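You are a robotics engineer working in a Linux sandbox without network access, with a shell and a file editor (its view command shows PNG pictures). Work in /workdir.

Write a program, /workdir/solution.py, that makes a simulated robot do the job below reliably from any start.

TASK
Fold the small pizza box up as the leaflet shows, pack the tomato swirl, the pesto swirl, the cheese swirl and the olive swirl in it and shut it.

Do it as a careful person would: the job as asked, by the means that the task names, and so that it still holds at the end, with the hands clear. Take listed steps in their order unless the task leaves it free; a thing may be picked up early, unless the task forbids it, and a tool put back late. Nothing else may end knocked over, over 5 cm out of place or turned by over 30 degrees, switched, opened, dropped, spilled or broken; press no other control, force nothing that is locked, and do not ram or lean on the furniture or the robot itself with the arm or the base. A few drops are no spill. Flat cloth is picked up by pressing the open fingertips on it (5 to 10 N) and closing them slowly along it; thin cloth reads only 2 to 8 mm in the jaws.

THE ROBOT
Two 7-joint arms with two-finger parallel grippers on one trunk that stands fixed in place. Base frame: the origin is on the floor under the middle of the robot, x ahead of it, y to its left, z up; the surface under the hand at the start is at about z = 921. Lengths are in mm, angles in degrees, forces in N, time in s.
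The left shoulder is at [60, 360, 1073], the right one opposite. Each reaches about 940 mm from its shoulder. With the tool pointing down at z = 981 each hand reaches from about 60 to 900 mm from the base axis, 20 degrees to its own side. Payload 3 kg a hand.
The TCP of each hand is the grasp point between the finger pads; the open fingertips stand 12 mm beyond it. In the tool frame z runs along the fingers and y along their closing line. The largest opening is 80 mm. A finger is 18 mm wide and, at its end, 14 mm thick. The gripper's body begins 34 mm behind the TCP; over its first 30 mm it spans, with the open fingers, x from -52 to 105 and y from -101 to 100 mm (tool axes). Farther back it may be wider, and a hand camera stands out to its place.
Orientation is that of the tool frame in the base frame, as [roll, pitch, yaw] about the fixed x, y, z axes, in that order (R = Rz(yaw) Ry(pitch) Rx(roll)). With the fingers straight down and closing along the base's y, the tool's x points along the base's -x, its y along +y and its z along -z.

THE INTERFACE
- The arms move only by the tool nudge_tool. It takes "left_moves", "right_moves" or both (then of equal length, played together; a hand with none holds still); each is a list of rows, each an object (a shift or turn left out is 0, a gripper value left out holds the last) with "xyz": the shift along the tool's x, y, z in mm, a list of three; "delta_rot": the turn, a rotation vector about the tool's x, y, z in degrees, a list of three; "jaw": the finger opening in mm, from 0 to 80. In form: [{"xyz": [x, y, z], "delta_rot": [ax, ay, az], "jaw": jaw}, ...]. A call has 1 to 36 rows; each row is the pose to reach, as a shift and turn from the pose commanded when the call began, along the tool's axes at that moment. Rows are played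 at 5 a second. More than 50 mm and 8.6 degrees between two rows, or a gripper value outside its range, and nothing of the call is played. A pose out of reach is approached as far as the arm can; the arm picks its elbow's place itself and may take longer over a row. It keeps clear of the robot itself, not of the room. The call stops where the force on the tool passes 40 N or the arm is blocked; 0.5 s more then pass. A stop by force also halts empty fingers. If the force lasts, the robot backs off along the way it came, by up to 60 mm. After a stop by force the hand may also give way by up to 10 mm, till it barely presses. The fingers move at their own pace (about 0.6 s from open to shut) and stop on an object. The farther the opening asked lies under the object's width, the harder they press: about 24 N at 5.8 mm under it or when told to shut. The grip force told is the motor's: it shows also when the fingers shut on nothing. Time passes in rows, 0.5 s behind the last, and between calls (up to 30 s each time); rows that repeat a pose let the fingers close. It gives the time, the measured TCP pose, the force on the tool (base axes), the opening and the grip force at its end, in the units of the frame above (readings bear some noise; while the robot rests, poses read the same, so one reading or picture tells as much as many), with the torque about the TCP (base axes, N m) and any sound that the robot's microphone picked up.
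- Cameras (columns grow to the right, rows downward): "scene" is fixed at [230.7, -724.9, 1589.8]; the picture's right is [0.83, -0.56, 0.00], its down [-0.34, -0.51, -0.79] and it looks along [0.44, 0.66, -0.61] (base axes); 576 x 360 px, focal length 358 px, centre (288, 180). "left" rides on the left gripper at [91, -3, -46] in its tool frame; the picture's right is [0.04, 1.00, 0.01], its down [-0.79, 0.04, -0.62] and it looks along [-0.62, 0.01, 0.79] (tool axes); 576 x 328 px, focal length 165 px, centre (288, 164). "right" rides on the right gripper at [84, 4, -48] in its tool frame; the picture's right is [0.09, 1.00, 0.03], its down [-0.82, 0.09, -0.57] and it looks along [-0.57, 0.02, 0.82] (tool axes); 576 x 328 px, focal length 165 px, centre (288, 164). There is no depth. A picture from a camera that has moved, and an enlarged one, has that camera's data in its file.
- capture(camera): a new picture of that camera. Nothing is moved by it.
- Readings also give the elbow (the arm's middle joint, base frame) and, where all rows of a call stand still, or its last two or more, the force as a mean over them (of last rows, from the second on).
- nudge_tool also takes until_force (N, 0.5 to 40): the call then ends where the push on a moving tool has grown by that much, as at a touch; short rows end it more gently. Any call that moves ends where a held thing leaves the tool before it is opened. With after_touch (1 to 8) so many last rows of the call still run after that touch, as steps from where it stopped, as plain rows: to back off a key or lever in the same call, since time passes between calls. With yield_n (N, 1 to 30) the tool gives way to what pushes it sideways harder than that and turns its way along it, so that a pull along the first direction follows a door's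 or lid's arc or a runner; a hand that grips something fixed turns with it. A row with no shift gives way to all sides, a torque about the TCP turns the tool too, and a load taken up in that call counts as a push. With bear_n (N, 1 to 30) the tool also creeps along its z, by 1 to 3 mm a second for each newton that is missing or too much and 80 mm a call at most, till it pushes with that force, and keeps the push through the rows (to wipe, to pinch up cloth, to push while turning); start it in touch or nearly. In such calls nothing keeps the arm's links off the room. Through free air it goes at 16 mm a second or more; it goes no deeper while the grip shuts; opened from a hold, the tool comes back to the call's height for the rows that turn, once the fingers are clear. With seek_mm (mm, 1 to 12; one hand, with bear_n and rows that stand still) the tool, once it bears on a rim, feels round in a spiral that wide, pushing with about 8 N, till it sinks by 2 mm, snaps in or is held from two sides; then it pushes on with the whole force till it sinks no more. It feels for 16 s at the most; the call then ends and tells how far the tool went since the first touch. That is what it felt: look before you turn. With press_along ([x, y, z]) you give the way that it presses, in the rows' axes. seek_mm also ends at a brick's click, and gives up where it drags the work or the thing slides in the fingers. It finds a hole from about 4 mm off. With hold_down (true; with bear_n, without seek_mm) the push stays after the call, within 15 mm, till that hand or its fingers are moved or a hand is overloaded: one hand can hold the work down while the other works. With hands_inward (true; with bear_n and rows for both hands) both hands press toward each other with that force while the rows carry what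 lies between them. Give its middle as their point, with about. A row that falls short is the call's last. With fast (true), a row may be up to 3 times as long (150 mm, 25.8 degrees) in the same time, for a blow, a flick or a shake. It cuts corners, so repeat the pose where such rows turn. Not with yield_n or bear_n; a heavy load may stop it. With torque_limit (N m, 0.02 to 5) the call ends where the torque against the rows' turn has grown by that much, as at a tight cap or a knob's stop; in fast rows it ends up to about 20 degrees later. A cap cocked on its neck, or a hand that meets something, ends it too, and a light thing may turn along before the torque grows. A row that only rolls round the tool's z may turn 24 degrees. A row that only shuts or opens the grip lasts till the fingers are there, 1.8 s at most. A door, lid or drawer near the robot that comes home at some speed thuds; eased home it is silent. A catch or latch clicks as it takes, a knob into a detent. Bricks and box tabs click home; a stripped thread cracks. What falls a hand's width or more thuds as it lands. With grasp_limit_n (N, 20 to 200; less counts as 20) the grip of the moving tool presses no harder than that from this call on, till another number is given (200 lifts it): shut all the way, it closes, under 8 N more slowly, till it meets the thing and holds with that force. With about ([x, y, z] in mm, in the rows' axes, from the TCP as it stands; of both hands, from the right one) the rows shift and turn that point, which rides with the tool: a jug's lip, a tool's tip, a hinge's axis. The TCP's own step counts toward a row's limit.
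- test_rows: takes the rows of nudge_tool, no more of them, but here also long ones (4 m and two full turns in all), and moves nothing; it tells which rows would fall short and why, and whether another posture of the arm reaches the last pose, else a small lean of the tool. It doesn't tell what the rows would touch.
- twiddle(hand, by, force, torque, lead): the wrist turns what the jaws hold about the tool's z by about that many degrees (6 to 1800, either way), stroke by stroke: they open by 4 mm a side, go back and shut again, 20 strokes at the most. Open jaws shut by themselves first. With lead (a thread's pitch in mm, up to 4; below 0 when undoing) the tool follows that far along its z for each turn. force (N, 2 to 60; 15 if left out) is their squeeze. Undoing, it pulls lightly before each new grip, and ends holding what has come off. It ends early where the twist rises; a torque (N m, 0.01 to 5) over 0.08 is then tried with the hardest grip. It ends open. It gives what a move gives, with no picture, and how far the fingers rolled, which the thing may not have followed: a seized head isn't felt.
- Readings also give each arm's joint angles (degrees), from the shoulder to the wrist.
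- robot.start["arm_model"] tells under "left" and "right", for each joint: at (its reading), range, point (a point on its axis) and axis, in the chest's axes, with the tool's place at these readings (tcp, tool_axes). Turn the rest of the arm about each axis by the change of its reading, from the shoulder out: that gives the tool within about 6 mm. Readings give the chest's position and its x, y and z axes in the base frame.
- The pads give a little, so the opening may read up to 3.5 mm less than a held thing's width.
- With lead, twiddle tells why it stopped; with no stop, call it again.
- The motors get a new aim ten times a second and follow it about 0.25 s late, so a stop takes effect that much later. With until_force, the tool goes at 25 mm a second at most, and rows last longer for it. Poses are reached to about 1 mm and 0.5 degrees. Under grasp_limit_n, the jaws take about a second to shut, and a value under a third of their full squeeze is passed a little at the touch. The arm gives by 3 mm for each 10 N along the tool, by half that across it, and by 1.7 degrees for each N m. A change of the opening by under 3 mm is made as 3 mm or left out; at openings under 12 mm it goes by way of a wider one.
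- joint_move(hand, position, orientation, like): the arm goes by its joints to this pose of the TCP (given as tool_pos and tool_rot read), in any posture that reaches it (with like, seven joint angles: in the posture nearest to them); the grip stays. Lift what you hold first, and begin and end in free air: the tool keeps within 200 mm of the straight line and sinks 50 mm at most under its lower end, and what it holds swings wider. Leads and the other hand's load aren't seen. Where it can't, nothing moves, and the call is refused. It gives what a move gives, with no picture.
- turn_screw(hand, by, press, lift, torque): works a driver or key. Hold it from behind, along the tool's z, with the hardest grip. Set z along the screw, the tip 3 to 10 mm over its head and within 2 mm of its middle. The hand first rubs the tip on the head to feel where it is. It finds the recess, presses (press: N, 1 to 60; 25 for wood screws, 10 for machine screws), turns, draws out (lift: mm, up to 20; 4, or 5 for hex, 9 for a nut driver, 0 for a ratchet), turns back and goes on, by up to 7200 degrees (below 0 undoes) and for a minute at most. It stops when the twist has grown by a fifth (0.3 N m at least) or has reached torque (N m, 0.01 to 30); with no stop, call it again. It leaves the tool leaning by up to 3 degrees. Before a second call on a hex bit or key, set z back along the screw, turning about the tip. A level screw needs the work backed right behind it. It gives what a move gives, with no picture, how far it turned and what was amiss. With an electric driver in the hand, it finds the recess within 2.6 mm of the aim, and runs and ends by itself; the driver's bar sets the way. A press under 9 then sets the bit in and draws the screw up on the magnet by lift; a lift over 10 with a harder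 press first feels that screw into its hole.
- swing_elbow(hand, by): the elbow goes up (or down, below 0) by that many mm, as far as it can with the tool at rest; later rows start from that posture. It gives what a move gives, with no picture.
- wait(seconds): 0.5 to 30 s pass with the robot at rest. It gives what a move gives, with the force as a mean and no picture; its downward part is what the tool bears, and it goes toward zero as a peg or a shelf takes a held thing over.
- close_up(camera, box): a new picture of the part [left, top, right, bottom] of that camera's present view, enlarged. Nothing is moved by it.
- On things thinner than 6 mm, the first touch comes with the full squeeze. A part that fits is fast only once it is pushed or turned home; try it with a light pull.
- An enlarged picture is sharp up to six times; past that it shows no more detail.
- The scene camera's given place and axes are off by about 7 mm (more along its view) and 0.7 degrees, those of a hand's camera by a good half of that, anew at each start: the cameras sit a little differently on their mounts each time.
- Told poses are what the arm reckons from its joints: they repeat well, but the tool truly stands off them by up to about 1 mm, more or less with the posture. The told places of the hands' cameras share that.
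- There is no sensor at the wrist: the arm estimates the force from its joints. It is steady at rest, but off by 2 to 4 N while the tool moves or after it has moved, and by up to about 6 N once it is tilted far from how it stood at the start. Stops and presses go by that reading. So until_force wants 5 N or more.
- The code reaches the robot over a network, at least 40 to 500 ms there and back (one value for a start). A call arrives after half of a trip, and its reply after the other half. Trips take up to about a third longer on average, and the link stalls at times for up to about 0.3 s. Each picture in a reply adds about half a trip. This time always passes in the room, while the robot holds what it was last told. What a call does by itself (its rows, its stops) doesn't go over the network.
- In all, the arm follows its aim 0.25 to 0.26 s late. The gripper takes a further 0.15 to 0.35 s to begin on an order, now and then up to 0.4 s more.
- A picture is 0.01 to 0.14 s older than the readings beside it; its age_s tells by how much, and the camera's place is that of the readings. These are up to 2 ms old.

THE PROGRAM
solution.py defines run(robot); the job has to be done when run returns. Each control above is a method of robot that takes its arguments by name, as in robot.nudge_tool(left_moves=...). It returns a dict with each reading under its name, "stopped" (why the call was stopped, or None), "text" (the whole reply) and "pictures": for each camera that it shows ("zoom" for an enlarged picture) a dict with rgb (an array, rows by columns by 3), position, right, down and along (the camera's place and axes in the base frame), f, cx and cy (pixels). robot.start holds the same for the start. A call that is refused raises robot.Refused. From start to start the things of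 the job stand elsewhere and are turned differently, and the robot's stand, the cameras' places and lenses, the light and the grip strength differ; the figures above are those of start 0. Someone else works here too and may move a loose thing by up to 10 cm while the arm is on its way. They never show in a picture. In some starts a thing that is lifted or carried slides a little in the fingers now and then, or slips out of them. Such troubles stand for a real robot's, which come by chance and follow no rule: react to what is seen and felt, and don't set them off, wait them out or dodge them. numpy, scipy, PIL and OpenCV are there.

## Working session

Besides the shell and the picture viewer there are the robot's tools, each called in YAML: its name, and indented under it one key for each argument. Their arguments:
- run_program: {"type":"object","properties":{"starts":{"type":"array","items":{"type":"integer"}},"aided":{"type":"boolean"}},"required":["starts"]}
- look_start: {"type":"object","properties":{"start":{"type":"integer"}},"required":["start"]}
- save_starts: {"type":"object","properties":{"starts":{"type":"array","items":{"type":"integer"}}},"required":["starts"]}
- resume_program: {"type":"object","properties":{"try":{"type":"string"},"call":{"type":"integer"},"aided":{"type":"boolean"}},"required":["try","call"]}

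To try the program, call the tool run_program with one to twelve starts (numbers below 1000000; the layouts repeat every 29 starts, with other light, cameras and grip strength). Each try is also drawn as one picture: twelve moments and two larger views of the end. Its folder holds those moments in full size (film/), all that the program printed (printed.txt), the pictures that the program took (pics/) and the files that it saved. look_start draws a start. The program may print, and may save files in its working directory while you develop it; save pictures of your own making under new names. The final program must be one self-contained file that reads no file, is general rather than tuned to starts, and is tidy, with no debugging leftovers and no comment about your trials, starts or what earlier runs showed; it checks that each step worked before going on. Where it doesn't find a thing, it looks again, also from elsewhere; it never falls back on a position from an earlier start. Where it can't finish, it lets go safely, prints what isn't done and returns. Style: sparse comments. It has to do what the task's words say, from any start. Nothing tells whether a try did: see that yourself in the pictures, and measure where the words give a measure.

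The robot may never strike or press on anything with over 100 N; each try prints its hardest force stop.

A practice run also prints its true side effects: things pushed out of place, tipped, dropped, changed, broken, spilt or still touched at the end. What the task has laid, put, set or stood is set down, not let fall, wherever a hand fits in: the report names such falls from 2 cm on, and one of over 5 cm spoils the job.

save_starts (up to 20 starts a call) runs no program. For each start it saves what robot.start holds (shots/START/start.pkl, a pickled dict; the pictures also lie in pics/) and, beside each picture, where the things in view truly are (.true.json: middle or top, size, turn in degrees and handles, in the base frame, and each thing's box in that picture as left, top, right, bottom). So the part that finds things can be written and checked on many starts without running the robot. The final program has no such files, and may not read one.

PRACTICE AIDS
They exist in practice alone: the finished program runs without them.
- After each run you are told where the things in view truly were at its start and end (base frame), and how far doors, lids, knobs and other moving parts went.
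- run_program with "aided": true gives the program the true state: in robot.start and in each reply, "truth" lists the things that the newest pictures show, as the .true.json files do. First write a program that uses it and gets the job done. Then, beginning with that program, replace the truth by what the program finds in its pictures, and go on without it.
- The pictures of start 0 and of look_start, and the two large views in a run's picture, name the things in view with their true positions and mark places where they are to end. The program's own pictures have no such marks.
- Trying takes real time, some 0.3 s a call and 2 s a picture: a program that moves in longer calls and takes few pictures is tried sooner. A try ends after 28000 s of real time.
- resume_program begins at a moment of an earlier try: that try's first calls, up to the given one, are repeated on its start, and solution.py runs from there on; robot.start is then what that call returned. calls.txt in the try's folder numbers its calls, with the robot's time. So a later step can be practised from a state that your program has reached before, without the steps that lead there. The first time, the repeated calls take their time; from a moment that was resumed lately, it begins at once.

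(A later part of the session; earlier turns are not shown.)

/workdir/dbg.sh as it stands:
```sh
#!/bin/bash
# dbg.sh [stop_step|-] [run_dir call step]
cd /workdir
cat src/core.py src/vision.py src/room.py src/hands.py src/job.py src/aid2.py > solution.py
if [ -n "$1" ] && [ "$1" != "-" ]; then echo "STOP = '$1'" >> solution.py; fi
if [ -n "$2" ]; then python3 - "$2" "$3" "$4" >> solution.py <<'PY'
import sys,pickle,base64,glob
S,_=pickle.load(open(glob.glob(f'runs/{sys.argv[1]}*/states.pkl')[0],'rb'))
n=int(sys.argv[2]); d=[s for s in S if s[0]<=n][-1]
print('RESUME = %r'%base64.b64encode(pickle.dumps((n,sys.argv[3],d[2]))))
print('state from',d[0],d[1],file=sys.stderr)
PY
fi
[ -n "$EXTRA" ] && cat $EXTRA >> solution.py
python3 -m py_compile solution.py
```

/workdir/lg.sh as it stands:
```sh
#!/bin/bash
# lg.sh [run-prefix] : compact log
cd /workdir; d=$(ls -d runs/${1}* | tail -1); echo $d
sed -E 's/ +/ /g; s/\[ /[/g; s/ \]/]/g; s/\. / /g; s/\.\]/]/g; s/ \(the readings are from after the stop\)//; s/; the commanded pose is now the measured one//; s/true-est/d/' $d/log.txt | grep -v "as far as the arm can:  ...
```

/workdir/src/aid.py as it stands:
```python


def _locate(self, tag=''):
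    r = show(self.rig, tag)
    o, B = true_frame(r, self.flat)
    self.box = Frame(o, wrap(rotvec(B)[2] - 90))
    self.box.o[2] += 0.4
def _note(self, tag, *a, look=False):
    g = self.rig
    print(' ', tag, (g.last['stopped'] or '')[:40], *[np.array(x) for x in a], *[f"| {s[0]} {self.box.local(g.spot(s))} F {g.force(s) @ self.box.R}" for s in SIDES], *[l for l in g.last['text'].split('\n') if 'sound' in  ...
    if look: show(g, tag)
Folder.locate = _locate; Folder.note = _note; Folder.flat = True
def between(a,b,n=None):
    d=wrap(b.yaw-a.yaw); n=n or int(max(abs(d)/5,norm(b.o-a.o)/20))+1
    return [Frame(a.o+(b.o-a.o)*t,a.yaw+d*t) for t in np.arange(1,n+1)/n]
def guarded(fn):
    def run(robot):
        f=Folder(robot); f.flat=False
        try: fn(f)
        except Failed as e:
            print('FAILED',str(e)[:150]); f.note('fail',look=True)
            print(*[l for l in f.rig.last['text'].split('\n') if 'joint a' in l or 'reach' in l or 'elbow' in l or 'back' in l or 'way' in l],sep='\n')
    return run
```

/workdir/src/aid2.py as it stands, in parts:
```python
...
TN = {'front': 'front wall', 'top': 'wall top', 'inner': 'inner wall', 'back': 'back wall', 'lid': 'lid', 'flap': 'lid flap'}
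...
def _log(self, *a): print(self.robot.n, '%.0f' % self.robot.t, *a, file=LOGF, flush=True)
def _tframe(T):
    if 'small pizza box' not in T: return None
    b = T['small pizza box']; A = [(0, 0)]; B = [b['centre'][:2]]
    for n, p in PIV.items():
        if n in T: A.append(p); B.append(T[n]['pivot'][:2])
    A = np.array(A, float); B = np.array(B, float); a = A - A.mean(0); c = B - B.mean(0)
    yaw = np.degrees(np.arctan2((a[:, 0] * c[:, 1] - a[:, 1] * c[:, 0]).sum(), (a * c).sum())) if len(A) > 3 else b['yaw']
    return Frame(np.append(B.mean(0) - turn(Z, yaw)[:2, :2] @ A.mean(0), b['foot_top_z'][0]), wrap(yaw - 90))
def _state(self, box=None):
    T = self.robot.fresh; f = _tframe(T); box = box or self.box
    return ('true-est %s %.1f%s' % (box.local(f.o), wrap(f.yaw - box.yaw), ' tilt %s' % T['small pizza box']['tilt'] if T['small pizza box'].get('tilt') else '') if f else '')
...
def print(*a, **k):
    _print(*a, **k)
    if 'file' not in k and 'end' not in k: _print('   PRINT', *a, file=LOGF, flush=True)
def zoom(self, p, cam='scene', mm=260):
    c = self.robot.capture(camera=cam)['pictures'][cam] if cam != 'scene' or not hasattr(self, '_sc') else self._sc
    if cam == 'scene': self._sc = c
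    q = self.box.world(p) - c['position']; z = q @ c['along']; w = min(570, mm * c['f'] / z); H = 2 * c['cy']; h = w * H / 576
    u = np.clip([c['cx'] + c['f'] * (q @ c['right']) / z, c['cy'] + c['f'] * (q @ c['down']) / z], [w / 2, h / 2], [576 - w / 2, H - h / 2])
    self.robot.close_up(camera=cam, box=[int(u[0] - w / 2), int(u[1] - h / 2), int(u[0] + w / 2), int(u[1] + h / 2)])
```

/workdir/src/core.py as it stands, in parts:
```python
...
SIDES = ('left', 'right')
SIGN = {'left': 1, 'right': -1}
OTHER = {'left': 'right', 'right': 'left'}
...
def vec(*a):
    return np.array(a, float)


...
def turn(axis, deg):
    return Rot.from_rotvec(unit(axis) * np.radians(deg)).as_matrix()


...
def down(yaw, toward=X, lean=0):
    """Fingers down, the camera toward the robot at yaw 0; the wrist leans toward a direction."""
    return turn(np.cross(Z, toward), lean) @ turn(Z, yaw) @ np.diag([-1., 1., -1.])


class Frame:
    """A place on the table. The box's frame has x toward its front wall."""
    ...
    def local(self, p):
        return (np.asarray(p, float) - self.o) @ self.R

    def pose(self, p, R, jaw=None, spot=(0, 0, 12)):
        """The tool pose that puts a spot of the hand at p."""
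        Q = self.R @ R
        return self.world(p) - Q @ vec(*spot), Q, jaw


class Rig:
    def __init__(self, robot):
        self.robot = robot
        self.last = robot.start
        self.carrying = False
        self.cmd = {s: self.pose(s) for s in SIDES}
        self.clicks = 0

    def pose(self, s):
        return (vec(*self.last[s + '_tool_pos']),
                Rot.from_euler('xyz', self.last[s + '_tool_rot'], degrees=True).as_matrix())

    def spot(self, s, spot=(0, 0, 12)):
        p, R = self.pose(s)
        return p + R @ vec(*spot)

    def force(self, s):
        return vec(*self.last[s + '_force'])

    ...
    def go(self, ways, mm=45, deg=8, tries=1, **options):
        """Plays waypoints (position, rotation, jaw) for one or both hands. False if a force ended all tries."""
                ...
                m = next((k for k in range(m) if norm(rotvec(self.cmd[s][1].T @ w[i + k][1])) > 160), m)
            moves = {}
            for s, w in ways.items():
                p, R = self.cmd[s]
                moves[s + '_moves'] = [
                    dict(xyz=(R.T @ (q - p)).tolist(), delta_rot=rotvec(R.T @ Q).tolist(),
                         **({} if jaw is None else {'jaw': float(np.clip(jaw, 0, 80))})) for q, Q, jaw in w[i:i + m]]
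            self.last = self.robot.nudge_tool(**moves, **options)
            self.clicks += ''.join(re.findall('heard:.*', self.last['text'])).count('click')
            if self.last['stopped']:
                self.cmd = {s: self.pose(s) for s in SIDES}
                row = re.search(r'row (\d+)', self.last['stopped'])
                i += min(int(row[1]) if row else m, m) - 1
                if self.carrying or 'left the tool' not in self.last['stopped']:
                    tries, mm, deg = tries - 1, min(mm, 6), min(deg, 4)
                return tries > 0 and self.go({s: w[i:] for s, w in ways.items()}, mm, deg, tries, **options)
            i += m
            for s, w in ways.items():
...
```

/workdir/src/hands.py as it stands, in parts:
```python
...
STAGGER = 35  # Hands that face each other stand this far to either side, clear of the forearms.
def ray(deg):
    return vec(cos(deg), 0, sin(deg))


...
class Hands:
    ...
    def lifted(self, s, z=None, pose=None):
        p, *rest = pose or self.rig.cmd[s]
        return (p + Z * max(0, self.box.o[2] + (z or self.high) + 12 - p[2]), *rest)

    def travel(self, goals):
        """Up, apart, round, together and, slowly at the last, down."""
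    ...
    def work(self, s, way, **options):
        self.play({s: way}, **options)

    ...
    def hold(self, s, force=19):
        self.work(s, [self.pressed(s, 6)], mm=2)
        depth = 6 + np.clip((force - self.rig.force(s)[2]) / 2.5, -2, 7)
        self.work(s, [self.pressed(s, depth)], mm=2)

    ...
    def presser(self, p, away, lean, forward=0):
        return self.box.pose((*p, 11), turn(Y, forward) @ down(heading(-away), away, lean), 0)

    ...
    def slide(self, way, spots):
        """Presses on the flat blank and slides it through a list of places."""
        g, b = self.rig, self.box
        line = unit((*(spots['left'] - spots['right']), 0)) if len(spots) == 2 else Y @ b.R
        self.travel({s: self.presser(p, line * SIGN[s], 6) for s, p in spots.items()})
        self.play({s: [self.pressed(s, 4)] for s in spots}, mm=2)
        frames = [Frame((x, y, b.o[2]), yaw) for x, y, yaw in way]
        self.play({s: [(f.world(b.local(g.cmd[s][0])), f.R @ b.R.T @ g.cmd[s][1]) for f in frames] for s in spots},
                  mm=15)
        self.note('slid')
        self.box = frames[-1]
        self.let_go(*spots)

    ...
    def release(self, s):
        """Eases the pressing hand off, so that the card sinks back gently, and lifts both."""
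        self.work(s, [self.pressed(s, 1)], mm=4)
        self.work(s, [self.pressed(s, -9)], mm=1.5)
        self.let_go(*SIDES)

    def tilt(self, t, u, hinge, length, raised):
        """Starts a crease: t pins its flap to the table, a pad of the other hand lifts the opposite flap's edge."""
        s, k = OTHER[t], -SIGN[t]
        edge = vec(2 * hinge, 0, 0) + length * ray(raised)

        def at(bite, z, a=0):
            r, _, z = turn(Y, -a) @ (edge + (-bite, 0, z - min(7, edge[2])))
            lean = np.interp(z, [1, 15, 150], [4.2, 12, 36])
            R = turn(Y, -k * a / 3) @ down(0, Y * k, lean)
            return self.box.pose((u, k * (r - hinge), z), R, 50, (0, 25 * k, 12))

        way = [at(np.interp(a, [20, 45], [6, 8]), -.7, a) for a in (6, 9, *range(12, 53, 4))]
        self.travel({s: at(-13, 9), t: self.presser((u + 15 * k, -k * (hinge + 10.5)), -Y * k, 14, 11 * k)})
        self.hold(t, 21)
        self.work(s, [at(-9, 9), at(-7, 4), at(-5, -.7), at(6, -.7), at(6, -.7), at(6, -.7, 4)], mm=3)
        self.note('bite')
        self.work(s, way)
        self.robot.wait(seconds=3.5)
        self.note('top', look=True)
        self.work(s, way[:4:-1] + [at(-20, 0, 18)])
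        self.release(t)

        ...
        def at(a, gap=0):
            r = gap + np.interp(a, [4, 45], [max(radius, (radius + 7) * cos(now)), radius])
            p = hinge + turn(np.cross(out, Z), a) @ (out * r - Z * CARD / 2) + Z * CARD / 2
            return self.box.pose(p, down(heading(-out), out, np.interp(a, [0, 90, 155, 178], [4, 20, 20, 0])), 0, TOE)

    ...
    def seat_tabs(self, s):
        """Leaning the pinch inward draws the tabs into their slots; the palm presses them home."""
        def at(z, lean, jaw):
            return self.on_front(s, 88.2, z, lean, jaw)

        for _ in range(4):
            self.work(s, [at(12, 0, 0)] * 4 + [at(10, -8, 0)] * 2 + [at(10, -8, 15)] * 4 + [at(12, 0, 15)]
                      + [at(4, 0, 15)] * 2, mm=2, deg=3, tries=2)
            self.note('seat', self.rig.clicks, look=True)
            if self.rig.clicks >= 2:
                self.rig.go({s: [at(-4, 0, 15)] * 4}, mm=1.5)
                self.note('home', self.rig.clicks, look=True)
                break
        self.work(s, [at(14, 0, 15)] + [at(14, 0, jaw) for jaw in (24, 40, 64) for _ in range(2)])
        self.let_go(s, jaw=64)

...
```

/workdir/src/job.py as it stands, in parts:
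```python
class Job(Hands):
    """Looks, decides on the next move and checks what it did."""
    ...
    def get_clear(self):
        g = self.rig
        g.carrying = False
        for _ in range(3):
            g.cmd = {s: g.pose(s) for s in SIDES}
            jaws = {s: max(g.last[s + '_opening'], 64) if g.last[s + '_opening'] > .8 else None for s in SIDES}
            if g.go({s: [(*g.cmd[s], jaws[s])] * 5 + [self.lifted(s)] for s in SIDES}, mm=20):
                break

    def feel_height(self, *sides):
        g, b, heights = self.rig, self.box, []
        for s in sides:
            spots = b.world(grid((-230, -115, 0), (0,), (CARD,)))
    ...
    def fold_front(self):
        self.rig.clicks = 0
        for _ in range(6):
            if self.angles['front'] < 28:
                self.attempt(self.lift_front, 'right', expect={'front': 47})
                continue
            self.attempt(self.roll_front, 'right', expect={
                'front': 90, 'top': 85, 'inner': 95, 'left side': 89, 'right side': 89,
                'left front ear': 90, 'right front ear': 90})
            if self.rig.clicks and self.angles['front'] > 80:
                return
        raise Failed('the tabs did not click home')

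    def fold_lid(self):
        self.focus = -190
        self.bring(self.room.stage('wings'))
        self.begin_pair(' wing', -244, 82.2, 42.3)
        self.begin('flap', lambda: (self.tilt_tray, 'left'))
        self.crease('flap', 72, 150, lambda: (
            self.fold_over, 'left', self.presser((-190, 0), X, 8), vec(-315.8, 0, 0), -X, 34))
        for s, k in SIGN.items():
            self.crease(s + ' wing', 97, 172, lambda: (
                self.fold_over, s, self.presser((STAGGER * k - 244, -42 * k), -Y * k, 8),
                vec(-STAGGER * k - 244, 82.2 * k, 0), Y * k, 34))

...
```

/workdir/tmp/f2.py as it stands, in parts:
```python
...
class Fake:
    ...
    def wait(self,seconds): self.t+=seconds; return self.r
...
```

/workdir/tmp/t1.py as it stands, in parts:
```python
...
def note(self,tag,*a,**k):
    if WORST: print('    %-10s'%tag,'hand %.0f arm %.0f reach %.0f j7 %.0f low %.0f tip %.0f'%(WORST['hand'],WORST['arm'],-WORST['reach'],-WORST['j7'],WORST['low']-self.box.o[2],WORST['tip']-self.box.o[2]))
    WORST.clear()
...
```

```bash
cd /workdir
python3 - <<'E'
p='src/hands.py'; s=open(p).read()
old=s[s.index("        for _ in range(4):\n            self.work(s, [at(12, 0, 0)] * 4"):s.index("        self.work(s, [at(14, 0, 15)] + [at(14, 0, jaw)")]
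new='''        for grip in (0, 8, 0, 8):
            self.work(s, [at(13, 0, grip)] * 6 + [at(3, 0, grip), at(2, -8, grip)] + [at(-3, -8, grip)] * 3,
                      mm=2, deg=2, tries=2)
            self.work(s, [at(10, -8, 15)] * 4, mm=3, tries=2)
            self.work(s, [at(12, 0, 15)] + [at(-4, 0, 15)] * 15, mm=2, deg=3, tries=2)
            self.note('seat', self.rig.last[s + '_gripper_force'], look=True)
            if self.rig.last[s + '_gripper_force'] < .5:
                break
'''
s=s.replace(old,new)
s=s.replace('''"""Leaning the pinch inward draws the tabs into their slots; the palm presses them home."""''','''"""Leaning the pinch inward draws the tabs into their slots; the palm presses them home.

        Once they are in, the walls no longer spring against the loosened fingers.
        """''')
s=s.replace("at(-5, -.7), at(6, -.7), at(6, -.7), at(6, -.7, 4)], mm=3)","at(-5, -1.2), at(4, -1.2), at(6, -2.5), at(6, -2.5), at(6, -.7, 4)], mm=3)")
s=s.replace("""for f in frames] for s in spots},
                  mm=15)""","""for f in frames] for s in spots},
                  mm=9)""")
open(p,'w').write(s)
p='src/job.py'; s=open(p).read()
s=s.replace("        self.rig.clicks = 0\n","")
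s=s.replace("if self.rig.clicks and self.angles['front'] > 80:","if self.angles['front'] > 75:")
s=s.replace("'the tabs did not click home'","'the tabs do not hold the front wall'")
s=s.replace("self.presser((STAGGER * k - 244, -42 * k), -Y * k, 8)","self.presser((STAGGER * k - 244, -35 * k), -Y * k, 16)")
s=s.replace('''            if g.go({s: [(*g.cmd[s], jaws[s])] * 5 + [self.lifted(s)] for s in SIDES}, mm=20):
                break
''','''            try:
                if g.go({s: [(*g.cmd[s], jaws[s])] * 5 + [self.lifted(s)] for s in SIDES}, mm=20):
                    break
            except Failed as trouble:
                print('A move failed:', trouble)
''')
open(p,'w').write(s)
p='src/core.py'; s=open(p).read()
s=s.replace("        self.clicks = 0\n","").replace("            self.clicks += ''.join(re.findall('heard:.*', self.last['text'])).count('click')\n","")
open(p,'w').write(s)
E
grep -n clicks src/*.py | grep -v "^src/e\|^src/dev\|^src/aid.py"; cat tmp/f3.py | head -70; ./dbg.sh fold_sides 079_start2912 14 lay_out
```

```text
exec(open('/workdir/tmp/f2.py').read())
RO=pickle.load(open('/workdir/tmp/rooms.pkl','rb'))
def room(n): e,p,b,s=RO[n]; return Room(Frame(*e),p,b)
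if __name__=='__main__':
    for n in map(int,sys.argv[2:]): print(n); whole(room(n),int(sys.argv[1]))state from 14 slide
```

```bash
cd /workdir && sed -i "s/if self.angles\['front'\] > 75:/if self.angles['front'] > 70:/" src/job.py && python3 tmp/f3.py 0 20 12 26 2>&1 | tail -12 | cut -c1-420; ./dbg.sh fold_sides 079_start2912 14 lay_out
```

```text
    fold_over flap arm 27 
    swing_lid back reach 729 
12
    push_ear left front ear arm 2 
    push_ear right back ear arm -1 
    roll_front front arm 29 
    swing_lid back reach 706 
26
    push_ear left front ear arm 7 
    push_ear right back ear arm 10 
    roll_front front arm 24 
    swing_lid back reach 710 state from 14 slide
```

resume_program:
  try: "079_start2912"
  call: 14
  aided: true

```text
start 2912: the program ran to its end; ended at 341 s after 133 calls; force stops 0; side effects: none; picture: runs/087_start2912/film.png
truly, at the start (base frame, mm): small pizza box middle [530.0, -40.0, 927.0], turned -134.0 degrees; tomato swirl middle [616.0, 384.0, 949.0], turned 42.0 degrees; small pizza box inside top [531.0, -42.0, 929.0], turned -134.0 degrees; pesto swirl middle [526.0, 292.0, 949.0], turned -134.0 degrees; cheese swirl middle [594.0, 267.0, 949.0], turned -136.0 degrees; olive swirl middle [532.0, 393.0, 949.0], turned -38.0 degrees; small pizza box left side middle [607.0, 41.0, 927.0], turned to 0.0 degrees (shut 90.0, open 0.0); small pizza box back wall middle [615.0, -121.0, 927.0], turned to -0.0 degrees (shut 90.0, open 0.0); small pizza box right side middle [453.0, -122.0, 927.0], turned to 0.0 degrees (shut 90.0, open 0.0); small pizza box front wall middle [445.0, 40.0, 927.0], turned to -0.0 degrees (shut 90.0, open 0.0); small pizza box left back ear middle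 [692.0, -40.0, 927.0], turned to 0.0 degrees (shut 90.0, open 0.0); small pizza box wall top middle [424.0, 60.0, 927.0], turned to -0.0 degrees (shut 90.0, open 0.0); small pizza box right back ear middle [537.0, -202.0, 927.0], turned to 0.0 degrees (shut 90.0, open 0.0); small pizza box left front ear middle [522.0, 122.0, 927.0], turned to -0.0 degrees (shut 90.0, open 0.0); small pizza box right front ear middle [367.0, -41.0, 927.0], turned to -0.0 degrees (shut 90.0, open 0.0); small pizza box inner wall middle [403.0, 80.0, 927.0], turned to -0.0 degrees (shut 90.0, open 0.0)
truly, at the end (base frame, mm): small pizza box middle [492.0, -12.0, 927.0], turned 55.0 degrees; tomato swirl middle [616.0, 384.0, 949.0], turned 42.0 degrees; small pizza box inside top [491.0, -11.0, 929.0], turned 55.0 degrees; pesto swirl middle [526.0, 292.0, 949.0], turned -134.0 degrees; cheese swirl middle [594.0, 267.0, 949.0], turned -136.0 degrees; olive swirl middle [532.0, 393.0, 949.0], turned -38.0 degrees; small pizza box right side middle [543.0, 62.0, 953.0], turned to 81.1 degrees (shut 90.0, open 0.0); small pizza box left side middle [440.0, -87.0, 952.0], turned to 79.9 degrees (shut 90.0, open 0.0); small pizza box right back ear middle [448.0, 129.0, 952.0], turned to -0.7 degrees (shut 90.0, open 0.0); small pizza box left back ear middle [344.0, -21.0, 952.0], turned to -0.9 degrees (shut 90.0, open 0.0); small pizza box right front ear middle [640.0, -4.0, 952.0], turned to -0.7 degrees (shut 90.0, open 0.0); small pizza box left front ear middle [537.0, -154.0, 952.0], turned to -0.9 degrees (shut 90.0, open 0.0); small pizza box back wall middle [396.0, 55.0, 928.0], turned to 0.7 degrees (shut 90.0, open 0.0); small pizza box front wall middle [589.0, -79.0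, 927.0], turned to 0.0 degrees (shut 90.0, open 0.0); small pizza box wall top middle [612.0, -95.0, 927.0], turned to -0.1 degrees (shut 90.0, open 0.0); small pizza box right lid wing middle [358.0, 204.0, 928.0], turned to 1.4 degrees (shut 90.0, open 0.0)
truly, parts that move: small pizza box left side turns from 90 (shut) to 0 (open) degrees: 0 at the start, 0 to 137 on the way, 79.9 at the end; small pizza box back wall turns from 90 (shut) to 0 (open) degrees: -0 at the start, -0 to 15.3 on the way, 0.7 at the end; small pizza box right side turns from 90 (shut) to 0 (open) degrees: 0 at the start, 0 to 139.1 on the way, 81.1 at the end; small pizza box front wall turns from 90 (shut) to 0 (open) degrees: -0 at the start, -0 to 2.1 on the way, 0 at the end; small pizza box left back ear turns from 90 (shut) to 0 (open) degrees: 0 at the start, -5 to 0.2 on the way, -0.9 at the end; small pizza box wall top turns from 90 (shut) to 0 (open) degrees: -0 at the start, -0.1 to -0 on the way, -0.1 at the end; small pizza box right back ear turns from 90 (shut) to 0 (open) degrees: 0 at the start, -9.3 to 0.6 on the way, -0.7 at the end; small pizza box left front ear turns from 90 (shut) to 0 (open) degrees: -0 at the start, -5.1 to 0.4 on the way, -0.9 at the end
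lay_out 14 26; fold_sides 94 213; The box is folded, packed and shut.
```

```bash
cd /workdir && ./lg.sh "" 170| grep -v "elbow\|changed by"
```

```text
runs/087_start2912
14 26 ==== lay_out
21 36 survey 0.7 [204 0 921] [569.2 340.4 946] 169.0 [823.2 -353.5]
25 48 height [925.9]
28 54 SEEN 0.61 [531.6 -41.2 925.9] 136.7 d [2.1 0.6 0.1] -0.3
28 54 stroke [490 -10 0] -36.0 [174 -50 -116 112] [441.3 -25 104] 23.0
28 54 >> slide
32 70 slid | l [196.8 -85 4.5] F [6 6 12] j0.0 | r [38.4 206.4 3.8] F [-2 -1 8] j0.0
36 74 SEEN 0.54 [452.5 -30.2 925.9] 108.0 d [1.2 1.2 0.1] -0.2
36 74 stroke [490 -10 0] -36.0 [174 50 -215 103] [504 -36.8 34] 16.0
36 74 >> slide
40 92 slid | l [72.6 -201.3 4.8] F [0 3 11] j0.0 | r [16.6 188.7 3.3] F [-8 3 12] j0.0
45 101 SEEN 0.51 [510 -32.1 925.9] 40.7 d [-0.5 0.3 0.1] -0.1
45 101 stroke [490 -10 0] -36.0 [60 112 0 -112] [491.4 -10.1 -25.8] 9.0
45 101 >> slide
49 114 slid | l [126.5 18.4 4.7] F [-2 4 10] j0.0 | r [-100.3 -16.8 3.9] F [4 -4 6] j0.0
53 118 SEEN 0.57 [495.1 -15.1 925.9] -15.7 d [-0.7 -0.9 0.1] -0.1
53 118 stroke [490 -10 0] -36.0 [-215 103 174 -50] [490 -10 -36] 3.0
53 118 >> slide
58 133 slid | l [-172.2 172.6 4.4] F [-7 -6 10] j0.0 | r [140.5 -103.5 3.9] F [1 0 9] j0.0
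62 138 SEEN 0.59 [491.8 -13.5 925.9] -34.4 d [-0.9 -0.3 0.1] -0.0
72 165 height [926.7 925.7]
72 165 >> calibrate
89 203 calibrated [490.7 -13.7 -34.5 2.3 0.8 1.6 0.3 -0.2 -0.2 0.3 -1.1 -11.8 -0.3 -0.3 -0.1] [94.2 96.1 89.1 91.5 92 91.8 98.2 95.5]
94 213 SEEN 0.93 [490.9 -13.3 926.2] -34.5 d [-0.1 0.1 -0.2] 0.0
94 213 ==== fold_sides
94 213 >> tilt left 0 86 51 0 left side
100 231 bite | l [-13.9 99.8 5.8] F [-4 2 16] j0.0 | r [-0 -109.6 18.3] F [0 -8 -2] j50.9
103 239 top | l [-13.7 99.9 5.8] F [-4 2 16] j0.0 | d [0.8 2.1 -0.2] -0.1
110 252 SEEN 0.94 [490 -13.6 926.2] -34.7 d [0.4 0.2 -0.2] -0.1 *ls -3/0 *rs -0/0
110 252 >> tilt left 0 86 51 -0 left side
115 268 bite | l [-14 99.5 6] F [-4 1 16] j0.0 | r [0.3 -109.4 17.8] F [1 -7 -2] j50.9
118 276 top | l [-13.8 100.5 5.8] F [-3 3 16] j0.0 | d [1.7 28.2 -0.2] 0.2 tilt 44 front 2 back 15 ls 44 lw 5 rs 28
125 289 SEEN 0.92 [490.8 -12.5 926.2] -34.7 d [-0.2 -0.1 -0.2] -0.1 *ls 15/17 *rs 12/13
125 289 >> fold_over left 42 15 142 left side
131 309 over 142.0 | l [-15.1 66 28.3] F [-3 7 3] j0.0 | r [15.1 -40.3 3.6] F [-2 -6 18] j0.0
136 315 SEEN 0.93 [490.6 -12.8 926.2] -34.8 d [0.3 0.2 -0.2] -0.1 *ls 80/81
136 315 >> fold_over right 42 12 142 right side
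142 334 over 142.0 | l [-13.6 40.5 4.4] F [-4 2 16] j0.0 | r [14.2 -63.9 27.7] F [-1 -8 5] j0.0
147 340 SEEN 0.92 [491.3 -12 926.2] -34.6 d [0.6 0.4 -0.2] -0.0 *rs 81/80
 PRINT The box is folded, packed and shut.
```

```bash
cd /workdir && cat > tmp/x7.py <<'E'

def run(robot):
    self = Job(robot); g = self.rig; t = 'left'; u, hinge, length, raised = 0, 86.5, 51, 0
    s, k = OTHER[t], -SIGN[t]
    edge = vec(2 * hinge, 0, 0) + length * ray(raised)
    for name, B, L0, L1, deep in (('cur', 6, 4.2, 12, -2.5), ('flush', 6, 4.2, 0, -2.5), ('bite8', 8, 4.2, 12, -2.5), ('lean12', 7, 12, 12, -2.5), ('lean25', 8, 25, 25, -2.5), ('lean25s', 8, 25, 25, -1), ('bite8s', 8, 4.2, 12, -.7), ('bite8', 8, 4.2, 12, -2.5)):
        def at(bite, z, a=0):
            r, _, z = turn(Y, -a) @ (edge + (-bite, 0, z - min(7, edge[2])))
            lean = np.interp(z, [1, 15, 150], [L0, L1, 36 if L1 else -36])
            R = turn(Y, -k * a / 3) @ down(0, Y * k, lean)
            return self.box.pose((u, k * (r - hinge), z), R, 50, (0, 25 * k, 12))
        self.travel({s: at(-13, 9), t: self.presser((u + 15 * k, -k * (hinge + 10.5)), -Y * k, 14, 11 * k)})
        self.hold(t, 21); out = []
        def rec(): out.append('%.0f/%.0f/%.1f' % (*(g.force(s) @ self.box.R)[1:], g.last[s + '_opening'] - 50))
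        try:
            self.work(s, [at(-9, 9), at(-7, 4), at(-5, -1.2), at(B - 2, -1.2), at(B, deep), at(B, deep)], mm=3); rec()
            self.work(s, [at(B, -.7, 4)], mm=3); rec()
            self.work(s, [at(B, -.7, a) for a in (6, 9, 12)]); rec()
            for w in (1, 2, 4): g.last = self.robot.wait(seconds=w); rec()
            self.note(name + ' ' + ' '.join(out), look=True)
            self.work(s, [at(B, -.7, a) for a in (9, 6, 3, 1)] + [at(-10, 0, 1)], mm=8)
            self.release(t)
        except Failed: self.note(name + ' FAILED ' + ' '.join(out)); self.get_clear()
        self.robot.capture(camera='scene'); f = _tframe(self.robot.fresh); self.box = Frame((*f.o[:2], self.box.o[2]), f.yaw)
E
EXTRA=tmp/x7.py ./dbg.sh - 087_start2912 94 fold_sides
```

```text
state from 94 tilt
```

resume_program:
  try: "087_start2912"
  call: 94
  aided: true

```text
start 2912: the program ran to its end; ended at 441 s after 111 calls; force stops 2, the hardest at 48 N; side effects: none; picture: runs/088_start2912/film.png
truly, at the start (base frame, mm): small pizza box middle [530.0, -40.0, 927.0], turned -134.0 degrees; tomato swirl middle [616.0, 384.0, 949.0], turned 42.0 degrees; small pizza box inside top [531.0, -42.0, 929.0], turned -134.0 degrees; pesto swirl middle [526.0, 292.0, 949.0], turned -134.0 degrees; cheese swirl middle [594.0, 267.0, 949.0], turned -136.0 degrees; olive swirl middle [532.0, 393.0, 949.0], turned -38.0 degrees; small pizza box left side middle [607.0, 41.0, 927.0], turned to 0.0 degrees (shut 90.0, open 0.0); small pizza box back wall middle [615.0, -121.0, 927.0], turned to -0.0 degrees (shut 90.0, open 0.0); small pizza box right side middle [453.0, -122.0, 927.0], turned to 0.0 degrees (shut 90.0, open 0.0); small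 pizza box front wall middle [445.0, 40.0, 927.0], turned to -0.0 degrees (shut 90.0, open 0.0); small pizza box left back ear middle [692.0, -40.0, 927.0], turned to 0.0 degrees (shut 90.0, open 0.0); small pizza box wall top middle [424.0, 60.0, 927.0], turned to -0.0 degrees (shut 90.0, open 0.0); small pizza box right back ear middle [537.0, -202.0, 927.0], turned to 0.0 degrees (shut 90.0, open 0.0); small pizza box left front ear middle [522.0, 122.0, 927.0], turned to -0.0 degrees (shut 90.0, open 0.0); small pizza box right front ear middle [367.0, -41.0, 927.0], turned to -0.0 degrees (shut 90.0, open 0.0); small pizza box inner wall middle [403.0, 80.0, 927.0], turned to -0.0 degrees (shut 90.0, open 0.0)
truly, at the end (base frame, mm): small pizza box middle [494.0, -8.0, 927.0], turned 55.0 degrees; tomato swirl middle [616.0, 384.0, 949.0], turned 42.0 degrees; small pizza box inside top [493.0, -7.0, 929.0], turned 55.0 degrees; pesto swirl middle [526.0, 292.0, 949.0], turned -134.0 degrees; cheese swirl middle [594.0, 267.0, 949.0], turned -136.0 degrees; olive swirl middle [532.0, 393.0, 949.0], turned -38.0 degrees; small pizza box right side middle [558.0, 85.0, 927.0], turned to -0.0 degrees (shut 90.0, open 0.0); small pizza box left side middle [430.0, -100.0, 928.0], turned to 1.3 degrees (shut 90.0, open 0.0); small pizza box right back ear middle [461.0, 151.0, 927.0], turned to 0.3 degrees (shut 90.0, open 0.0); small pizza box left front ear middle [527.0, -167.0, 928.0], turned to 0.1 degrees (shut 90.0, open 0.0); small pizza box left back ear middle [334.0, -34.0, 928.0], turned to 0.0 degrees (shut 90.0, open 0.0); small pizza box right front ear middle [654.0, 18.0, 927.0], turned to 0.1 degrees (shut 90.0, open 0.0); small pizza box back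 wall middle [397.0, 59.0, 927.0], turned to -0.0 degrees (shut 90.0, open 0.0); small pizza box front wall middle [591.0, -74.0, 928.0], turned to 0.9 degrees (shut 90.0, open 0.0); small pizza box wall top middle [614.0, -91.0, 928.0], turned to -0.0 degrees (shut 90.0, open 0.0); small pizza box right lid wing middle [360.0, 208.0, 928.0], turned to 0.9 degrees (shut 90.0, open 0.0)
truly, parts that move: small pizza box left side turns from 90 (shut) to 0 (open) degrees: 0 at the start, 0 to 4.9 on the way, 1.3 at the end; small pizza box back wall turns from 90 (shut) to 0 (open) degrees: -0 at the start, -0 to 3.2 on the way, -0 at the end; small pizza box right side turns from 90 (shut) to 0 (open) degrees: 0 at the start, 0 to 10.6 on the way, -0 at the end; small pizza box front wall turns from 90 (shut) to 0 (open) degrees: -0 at the start, -0 to 1.4 on the way, 0.9 at the end; small pizza box left back ear turns from 90 (shut) to 0 (open) degrees: 0 at the start, 0 to 0 on the way, 0 at the end; small pizza box wall top turns from 90 (shut) to 0 (open) degrees: -0 at the start, -0 to -0 on the way, -0 at the end; small pizza box right back ear turns from 90 (shut) to 0 (open) degrees: 0 at the start, 0 to 0.3 on the way, 0.3 at the end; small pizza box left front ear turns from 90 (shut) to 0 (open) degrees: -0 at the start, -0 to 0.1 on the way, 0.1 at the end
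```

```bash
cd /workdir && ./lg.sh "" 250| grep -v "elbow\|changed by"
```

```text
runs/088_start2912
106 243 cur -14/9/1.7 -7/-2/0.9 -9/-0/1.1 -9/-0/1.1 -10/0/1.1 -9/0/1.1 | l [-14.3 99.4 5.7] F [-5 1 16] j0.0 | r [0.2 -106.4 51.6] F [1 -9 0] j51.1 | d [0.7 3.3 -0.2] -0.1 tilt 10 back 3 ls 10 rs 3
122 274 flush -15/10/1.9 -9/-3/0.9 -9/-1/1.1 -8/-1/1.1 -8/-1/1.1 -8/-1/1.1 | l [-14.1 99.9 5.7] F [-3 2 15] j0.0 | r [-0.1 -104.5 40] F [-0 -8 -1] j51.1 | d [1.1 4.4 -0.2] 0.1 tilt 11 back 3 ls 10 rs 3
138 306 bite8 -20/11/2.4 -12/-2/1.7 -11/-1/1.5 -12/-1/1.7 -12/-1/1.7 -12/-1/1.7 | l [-14.1 100.6 5.8] F [-3 5 15] j0.0 | r [1 -104.3 50.6] F [1 -12 -1] j51.7 | d [0.8 4.9 -0.2] -0.3 tilt 11 back 3 ls 11 rs 4
154 339 lean12 -13/12/1.1 -2/-2/0.0 -0/-2/0.0 -0/-2/0.0 -1/-3/0.0 -0/-3/0.0 | l [-13.9 99.1 5.7] F [-5 2 16] j0.0 | r [-0 -101.6 52] F [-0 -0 -3] j50.0 | d [1.2 2.8 -0.2] 0.4
164 ! stopped in row 11 (right hand): the force on the tool passed its limit at 48 N
164 357 lean25 FAILED | l [-15.2 97.8 6.9] F [-4 -4 4] j0.0 | r [2.6 -121.2 14.3] F [0 -2 1] j50.4
171 ! stopped in row 10 (right hand): the force on the tool passed its limit at 47 N
171 371 lean25s FAILED | l [-14 98.2 7] F [-1 1 5] j0.0 | r [2.1 -122.9 15.5] F [-1 -3 1] j50.2
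184 399 bite8s -20/7/2.4 -12/-2/1.7 -12/-0/1.7 -13/-0/1.7 -13/-0/1.7 -12/-0/1.7 | l [-14.3 101.4 5.6] F [-2 6 16] j0.0 | r [0.6 -103.1 51.3] F [1 -12 -0] j51.7 | d [0.5 6.4 -0.2] 0.1 tilt 10 back 3 ls 10 rs 5
200 431 bite8 -20/11/2.4 -11/-2/1.5 -13/-0/1.7 -13/-0/1.7 -13/-0/1.7 -13/-0/1.7 | l [-13.7 100.7 5.8] F [-3 5 15] j0.0 | r [0.3 -104.6 51.2] F [2 -13 -0] j51.7 | d [0.8 4.9 -0.2] -0.4 tilt 10 back 3 ls 10 rs 4
```

```bash
cd /workdir
cat > tmp/x7.py <<'E'

def run(robot):
    self = Job(robot); g = self.rig; t = 'left'; u, hinge, length, raised = 0, 86.5, 51, 0
    s, k = OTHER[t], -SIGN[t]
    edge = vec(2 * hinge, 0, 0) + length * ray(raised)
    def at(bite, z, a=0):
        r, _, z = turn(Y, -a) @ (edge + (-bite, 0, z - min(7, edge[2])))
        lean = np.interp(z, [1, 15, 150], [4.2, 12, 36])
        R = turn(Y, -k * a / 3) @ down(0, Y * k, lean)
        return self.box.pose((u, k * (r - hinge), z), R, 50, (0, 25 * k, 12))
    self.travel({s: at(-13, 9), t: self.presser((u + 15 * k, -k * (hinge + 10.5)), -Y * k, 14, 11 * k)})
    self.hold(t, 21)
    self.work(s, [at(-9, 9), at(-7, 4), at(-5, -.7), at(6, -.7), at(6, -.7), at(6, -.7, 4)], mm=3)
    for a in (8, *range(12, 53, 4)):
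        self.work(s, [at(np.interp(a, [20, 45], [6, 8]), -.7, a)]); f = g.force(s) @ self.box.R
        self.robot.capture(camera='scene'); T = self.robot.fresh
        _log(self, a, f.round(), g.last[s + '_opening'], _state(self), [T[TN[c]]['now'] for c in ('left side', 'right side', 'back') if TN[c] in T])
        if a in (8, 16, 24, 32): zoom(self, self.box.local(g.spot(s, (0, 25 * k, 12))), 'right', 70)
E
EXTRA=tmp/x7.py ./dbg.sh - 087_start2912 94 fold_sides
```

```text
state from 94 tilt
```

resume_program:
  try: "087_start2912"
  call: 94
  aided: true

```text
start 2912: the program ran to its end; ended at 252 s after 38 calls; force stops 0; side effects: bake box right side is still touched; picture: runs/089_start2912/film.png
truly, at the start (base frame, mm): small pizza box middle [530.0, -40.0, 927.0], turned -134.0 degrees; tomato swirl middle [616.0, 384.0, 949.0], turned 42.0 degrees; small pizza box inside top [531.0, -42.0, 929.0], turned -134.0 degrees; pesto swirl middle [526.0, 292.0, 949.0], turned -134.0 degrees; cheese swirl middle [594.0, 267.0, 949.0], turned -136.0 degrees; olive swirl middle [532.0, 393.0, 949.0], turned -38.0 degrees; small pizza box left side middle [607.0, 41.0, 927.0], turned to 0.0 degrees (shut 90.0, open 0.0); small pizza box back wall middle [615.0, -121.0, 927.0], turned to -0.0 degrees (shut 90.0, open 0.0); small pizza box right side middle [453.0, -122.0, 927.0], turned to 0.0 degrees (shut 90.0, open 0.0); small pizza box front wall middle [445.0, 40.0, 927.0], turned to -0.0 degrees (shut 90.0, open 0.0); small pizza box left back ear middle [692.0, -40.0, 927.0], turned to 0.0 degrees (shut 90.0, open 0.0); small pizza box wall top middle [424.0, 60.0, 927.0], turned to -0.0 degrees (shut 90.0, open 0.0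); small pizza box right back ear middle [537.0, -202.0, 927.0], turned to 0.0 degrees (shut 90.0, open 0.0); small pizza box left front ear middle [522.0, 122.0, 927.0], turned to -0.0 degrees (shut 90.0, open 0.0); small pizza box right front ear middle [367.0, -41.0, 927.0], turned to -0.0 degrees (shut 90.0, open 0.0); small pizza box inner wall middle [403.0, 80.0, 927.0], turned to -0.0 degrees (shut 90.0, open 0.0)
truly, at the end (base frame, mm): small pizza box middle [493.0, -12.0, 927.0], turned 56.0 degrees; tomato swirl middle [616.0, 384.0, 949.0], turned 42.0 degrees; small pizza box inside top [492.0, -11.0, 929.0], turned 56.0 degrees; pesto swirl middle [526.0, 292.0, 949.0], turned -134.0 degrees; cheese swirl middle [594.0, 267.0, 949.0], turned -136.0 degrees; olive swirl middle [532.0, 393.0, 949.0], turned -38.0 degrees; small pizza box right side middle [556.0, 80.0, 927.0], turned to -0.0 degrees (shut 90.0, open 0.0); small pizza box right back ear middle [460.0, 146.0, 927.0], turned to 0.3 degrees (shut 90.0, open 0.0); small pizza box right front ear middle [653.0, 14.0, 927.0], turned to 0.1 degrees (shut 90.0, open 0.0); small pizza box back wall middle [396.0, 54.0, 927.0], turned to 0.0 degrees (shut 90.0, open 0.0); small pizza box front wall middle [590.0, -79.0, 927.0], turned to 0.1 degrees (shut 90.0, open 0.0); small pizza box wall top middle [614.0, -95.0, 927.0], turned to -0.1 degrees (shut 90.0, open 0.0); small pizza box left side middle [430.0, -105.0, 927.0], turned to 0.2 degrees (shut 90.0, open 0.0); small pizza box right lid wing middle [359.0, 203.0, 928.0], turned to 1.2 degrees (shut 90.0, open 0.0); small pizza box inner wall middle [637.0, -111.0, 927.0], turned to 0.0 degrees (shut 90.0, open 0.0); small pizza box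 left back ear middle [334.0, -39.0, 928.0], turned to 1.3 degrees (shut 90.0, open 0.0)
truly, parts that move: small pizza box left side turns from 90 (shut) to 0 (open) degrees: 0 at the start, 0 to 5.4 on the way, 0.2 at the end; small pizza box back wall turns from 90 (shut) to 0 (open) degrees: -0 at the start, -0 to 4.1 on the way, 0 at the end; small pizza box right side turns from 90 (shut) to 0 (open) degrees: 0 at the start, 0 to 13.8 on the way, -0 at the end; small pizza box front wall turns from 90 (shut) to 0 (open) degrees: -0 at the start, -0 to 1.7 on the way, 0.1 at the end; small pizza box left back ear turns from 90 (shut) to 0 (open) degrees: 0 at the start, 0 to 1.3 on the way, 1.3 at the end; small pizza box wall top turns from 90 (shut) to 0 (open) degrees: -0 at the start, -0.1 to -0 on the way, -0.1 at the end; small pizza box right back ear turns from 90 (shut) to 0 (open) degrees: 0 at the start, 0 to 0.3 on the way, 0.3 at the end; small pizza box left front ear turns from 90 (shut) to 0 (open) degrees: -0 at the start, -0 to 1.1 on the way, 1.1 at the end
```

```bash
cd /workdir && ./lg.sh "" 250| grep -v "elbow\|changed by"; python3 - <<'E'
from PIL import Image; import glob
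fs=sorted(glob.glob('/workdir/runs/089*/pics/*zoom.png')); im=Image.new('RGB',(1152,660))
for i,f in enumerate(fs[:4]): im.paste(Image.open(f).resize((576,328)),(576*(i%2),330*(i//2)))
im.save('/workdir/tmp/v.png')
E
```

```text
runs/089_start2912
102 232 8 [1 -10 -2] 51.1 d [0.9 2.4 -0.2] -0.3 tilt 7 [6.6, 2.2, 2.2]
106 234 12 [0 -10 -2] 51.1 d [0.9 3.4 -0.2] -0.1 tilt 10 [10.2, 3.6, 3.1]
108 236 16 [0 -10 -2] 51.1 d [1.2 4.8 -0.2] -0.1 tilt 14 [13.8, 5.4, 4.1]
112 238 20 [-0 -1 -2] 50.0 d [1.4 2 -0.2] 0.1 [-0.0, 0.2, 0.0]
114 240 24 [0 -2 -1] 50.0 d [1.4 2 -0.2] 0.1 [-0.0, 0.2, 0.0]
118 242 28 [-0 -1 -0] 50.0 d [1.4 2 -0.2] 0.1 [-0.0, 0.2, 0.0]
120 244 32 [1 -2 -1] 50.0 d [1.4 2 -0.2] 0.1 [-0.0, 0.2, 0.0]
124 246 36 [1 -2 -1] 50.0 d [1.4 2 -0.2] 0.1 [-0.0, 0.2, 0.0]
126 248 40 [0 -2 -1] 50.0 d [1.4 2 -0.2] 0.1 [-0.0, 0.2, 0.0]
128 249 44 [0 -3 -1] 50.0 d [1.4 2 -0.2] 0.1 [-0.0, 0.2, 0.0]
130 250 48 [-1 -3 -1] 50.0 d [1.4 2 -0.2] 0.1 [-0.0, 0.2, 0.0]
132 252 52 [0 -3 -1] 50.0 d [1.4 2 -0.2] 0.1 [-0.0, 0.2, 0.0]
```

View /workdir/tmp/v.png

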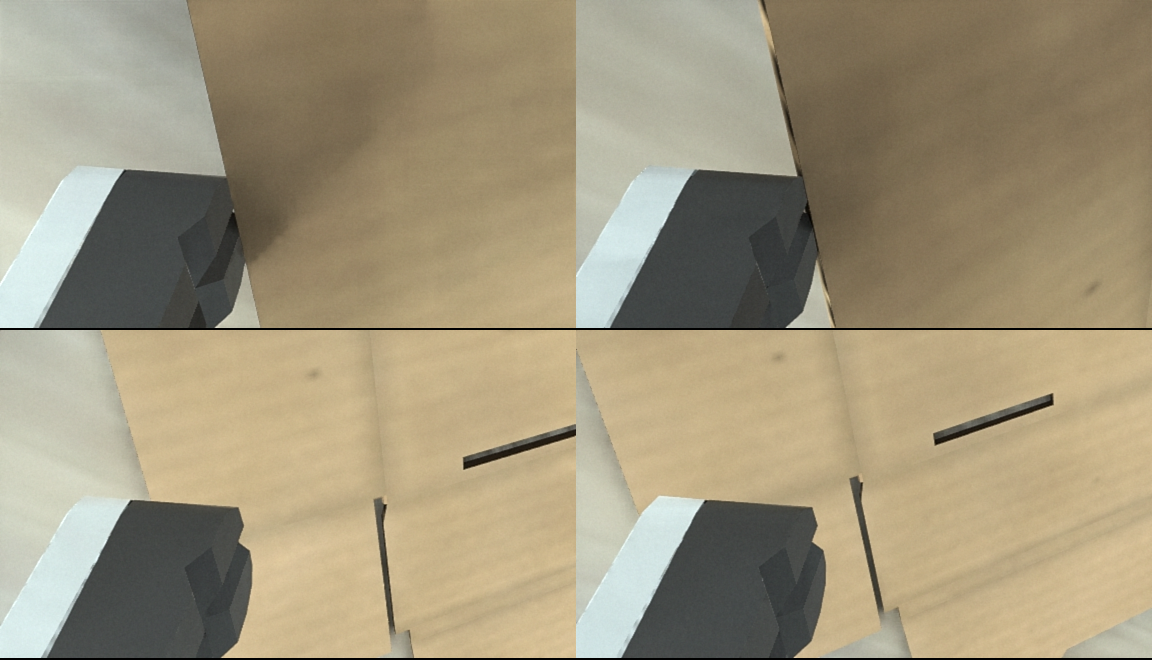

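```bash
cd /workdir && sed -i 's/lean = np.interp(z, \[1, 15, 150\], \[4.2, 12, 36\])/lean = np.interp(z, [15, 60, 150], [4.2, 20, 36])/; s/R = turn(Y, -k \* a \/ 3) @ down(0, Y \* k, lean)/R = turn(Y, -k * np.interp(z, [1, 15], [0, 18])) @ down(0, Y * k, lean)/' tmp/x7.py src/hands.py && sed -i "s/if a in (8, 16, 24, 32): zoom/if 0: zoom/" tmp/x7.py && EXTRA=tmp/x7.py ./dbg.sh - 087_start2912 94 fold_sides
```

```text
state from 94 tilt
```

resume_program:
  try: "087_start2912"
  call: 94
  aided: true

```text
start 2912: the program ran to its end; ended at 247 s after 29 calls; force stops 0; side effects: bake box right side is still touched; picture: runs/090_start2912/film.png
truly, at the start (base frame, mm): small pizza box middle [530.0, -40.0, 927.0], turned -134.0 degrees; tomato swirl middle [616.0, 384.0, 949.0], turned 42.0 degrees; small pizza box inside top [531.0, -42.0, 929.0], turned -134.0 degrees; pesto swirl middle [526.0, 292.0, 949.0], turned -134.0 degrees; cheese swirl middle [594.0, 267.0, 949.0], turned -136.0 degrees; olive swirl middle [532.0, 393.0, 949.0], turned -38.0 degrees; small pizza box left side middle [607.0, 41.0, 927.0], turned to 0.0 degrees (shut 90.0, open 0.0); small pizza box back wall middle [615.0, -121.0, 927.0], turned to -0.0 degrees (shut 90.0, open 0.0); small pizza box right side middle [453.0, -122.0, 927.0], turned to 0.0 degrees (shut 90.0, open 0.0); small pizza box front wall middle [445.0, 40.0, 927.0], turned to -0.0 degrees (shut 90.0, open 0.0); small pizza box left back ear middle [692.0, -40.0, 927.0], turned to 0.0 degrees (shut 90.0, open 0.0); small pizza box wall top middle [424.0, 60.0, 927.0], turned to -0.0 degrees (shut 90.0, open 0.0); small pizza box right back ear middle [537.0, -202.0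, 927.0], turned to 0.0 degrees (shut 90.0, open 0.0); small pizza box left front ear middle [522.0, 122.0, 927.0], turned to -0.0 degrees (shut 90.0, open 0.0); small pizza box right front ear middle [367.0, -41.0, 927.0], turned to -0.0 degrees (shut 90.0, open 0.0); small pizza box inner wall middle [403.0, 80.0, 927.0], turned to -0.0 degrees (shut 90.0, open 0.0)
truly, at the end (base frame, mm): small pizza box middle [493.0, -12.0, 927.0], turned 56.0 degrees; tomato swirl middle [616.0, 384.0, 949.0], turned 42.0 degrees; small pizza box inside top [492.0, -11.0, 929.0], turned 56.0 degrees; pesto swirl middle [526.0, 292.0, 949.0], turned -134.0 degrees; cheese swirl middle [594.0, 267.0, 949.0], turned -136.0 degrees; olive swirl middle [532.0, 393.0, 949.0], turned -38.0 degrees; small pizza box right side middle [557.0, 80.0, 927.0], turned to -0.0 degrees (shut 90.0, open 0.0); small pizza box right back ear middle [460.0, 146.0, 927.0], turned to 0.2 degrees (shut 90.0, open 0.0); small pizza box right front ear middle [654.0, 14.0, 927.0], turned to 0.1 degrees (shut 90.0, open 0.0); small pizza box back wall middle [397.0, 54.0, 927.0], turned to 0.0 degrees (shut 90.0, open 0.0); small pizza box front wall middle [590.0, -78.0, 927.0], turned to 0.4 degrees (shut 90.0, open 0.0); small pizza box wall top middle [614.0, -95.0, 928.0], turned to -0.0 degrees (shut 90.0, open 0.0); small pizza box left side middle [430.0, -105.0, 928.0], turned to 1.1 degrees (shut 90.0, open 0.0); small pizza box right lid wing middle [359.0, 203.0, 927.0], turned to 0.4 degrees (shut 90.0, open 0.0); small pizza box inner wall middle [638.0, -111.0, 928.0], turned to 0.0 degrees (shut 90.0, open 0.0); small pizza box left back ear middle [334.0, -39.0, 928.0], turned to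 -0.0 degrees (shut 90.0, open 0.0)
truly, parts that move: small pizza box left side turns from 90 (shut) to 0 (open) degrees: 0 at the start, 0 to 1.1 on the way, 1.1 at the end; small pizza box back wall turns from 90 (shut) to 0 (open) degrees: -0 at the start, -0 to 0.9 on the way, 0 at the end; small pizza box right side turns from 90 (shut) to 0 (open) degrees: 0 at the start, 0 to 2.4 on the way, -0 at the end; small pizza box front wall turns from 90 (shut) to 0 (open) degrees: -0 at the start, -0 to 0.4 on the way, 0.4 at the end; small pizza box left back ear turns from 90 (shut) to 0 (open) degrees: 0 at the start, 0 to 0 on the way, -0 at the end; small pizza box wall top turns from 90 (shut) to 0 (open) degrees: -0 at the start, -0 to -0 on the way, -0 at the end; small pizza box right back ear turns from 90 (shut) to 0 (open) degrees: 0 at the start, 0 to 0.2 on the way, 0.2 at the end; small pizza box left front ear turns from 90 (shut) to 0 (open) degrees: -0 at the start, -0 to 0.1 on the way, -0 at the end
```

```bash
cd /workdir && ./lg.sh "" 250| grep -v "elbow\|changed by"
```

```text
runs/090_start2912
101 230 8 [-1 0 -2] 50.0 d [1.5 2.2 -0.2] 0.3 [-0.0, 1.1, 0.0]
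103 231 12 [0 0 -1] 50.0 d [1.5 2.2 -0.2] 0.3 [-0.0, 1.1, 0.0]
105 233 16 [0 -1 -2] 50.0 d [1.5 2.2 -0.2] 0.3 [-0.0, 1.1, 0.0]
107 234 20 [-0 -1 -2] 50.0 d [1.5 2.2 -0.2] 0.3 [-0.0, 1.1, 0.0]
109 236 24 [-2 -1 -2] 50.0 d [1.5 2.2 -0.2] 0.3 [-0.0, 1.1, 0.0]
111 237 28 [-1 -2 -0] 50.0 d [1.5 2.2 -0.2] 0.3 [-0.0, 1.1, 0.0]
113 239 32 [0 -1 -2] 50.0 d [1.5 2.2 -0.2] 0.3 [-0.0, 1.1, 0.0]
115 240 36 [0 -1 0] 50.0 d [1.5 2.2 -0.2] 0.3 [-0.0, 1.1, 0.0]
117 242 40 [0 -1 -1] 50.0 d [1.5 2.2 -0.2] 0.3 [-0.0, 1.1, 0.0]
119 243 44 [1 -1 0] 50.0 d [1.5 2.2 -0.2] 0.3 [-0.0, 1.1, 0.0]
121 244 48 [-1 -3 -1] 50.0 d [1.5 2.2 -0.2] 0.3 [-0.0, 1.1, 0.0]
123 246 52 [-0 -2 -0] 50.0 d [1.5 2.2 -0.2] 0.3 [-0.0, 1.1, 0.0]
```

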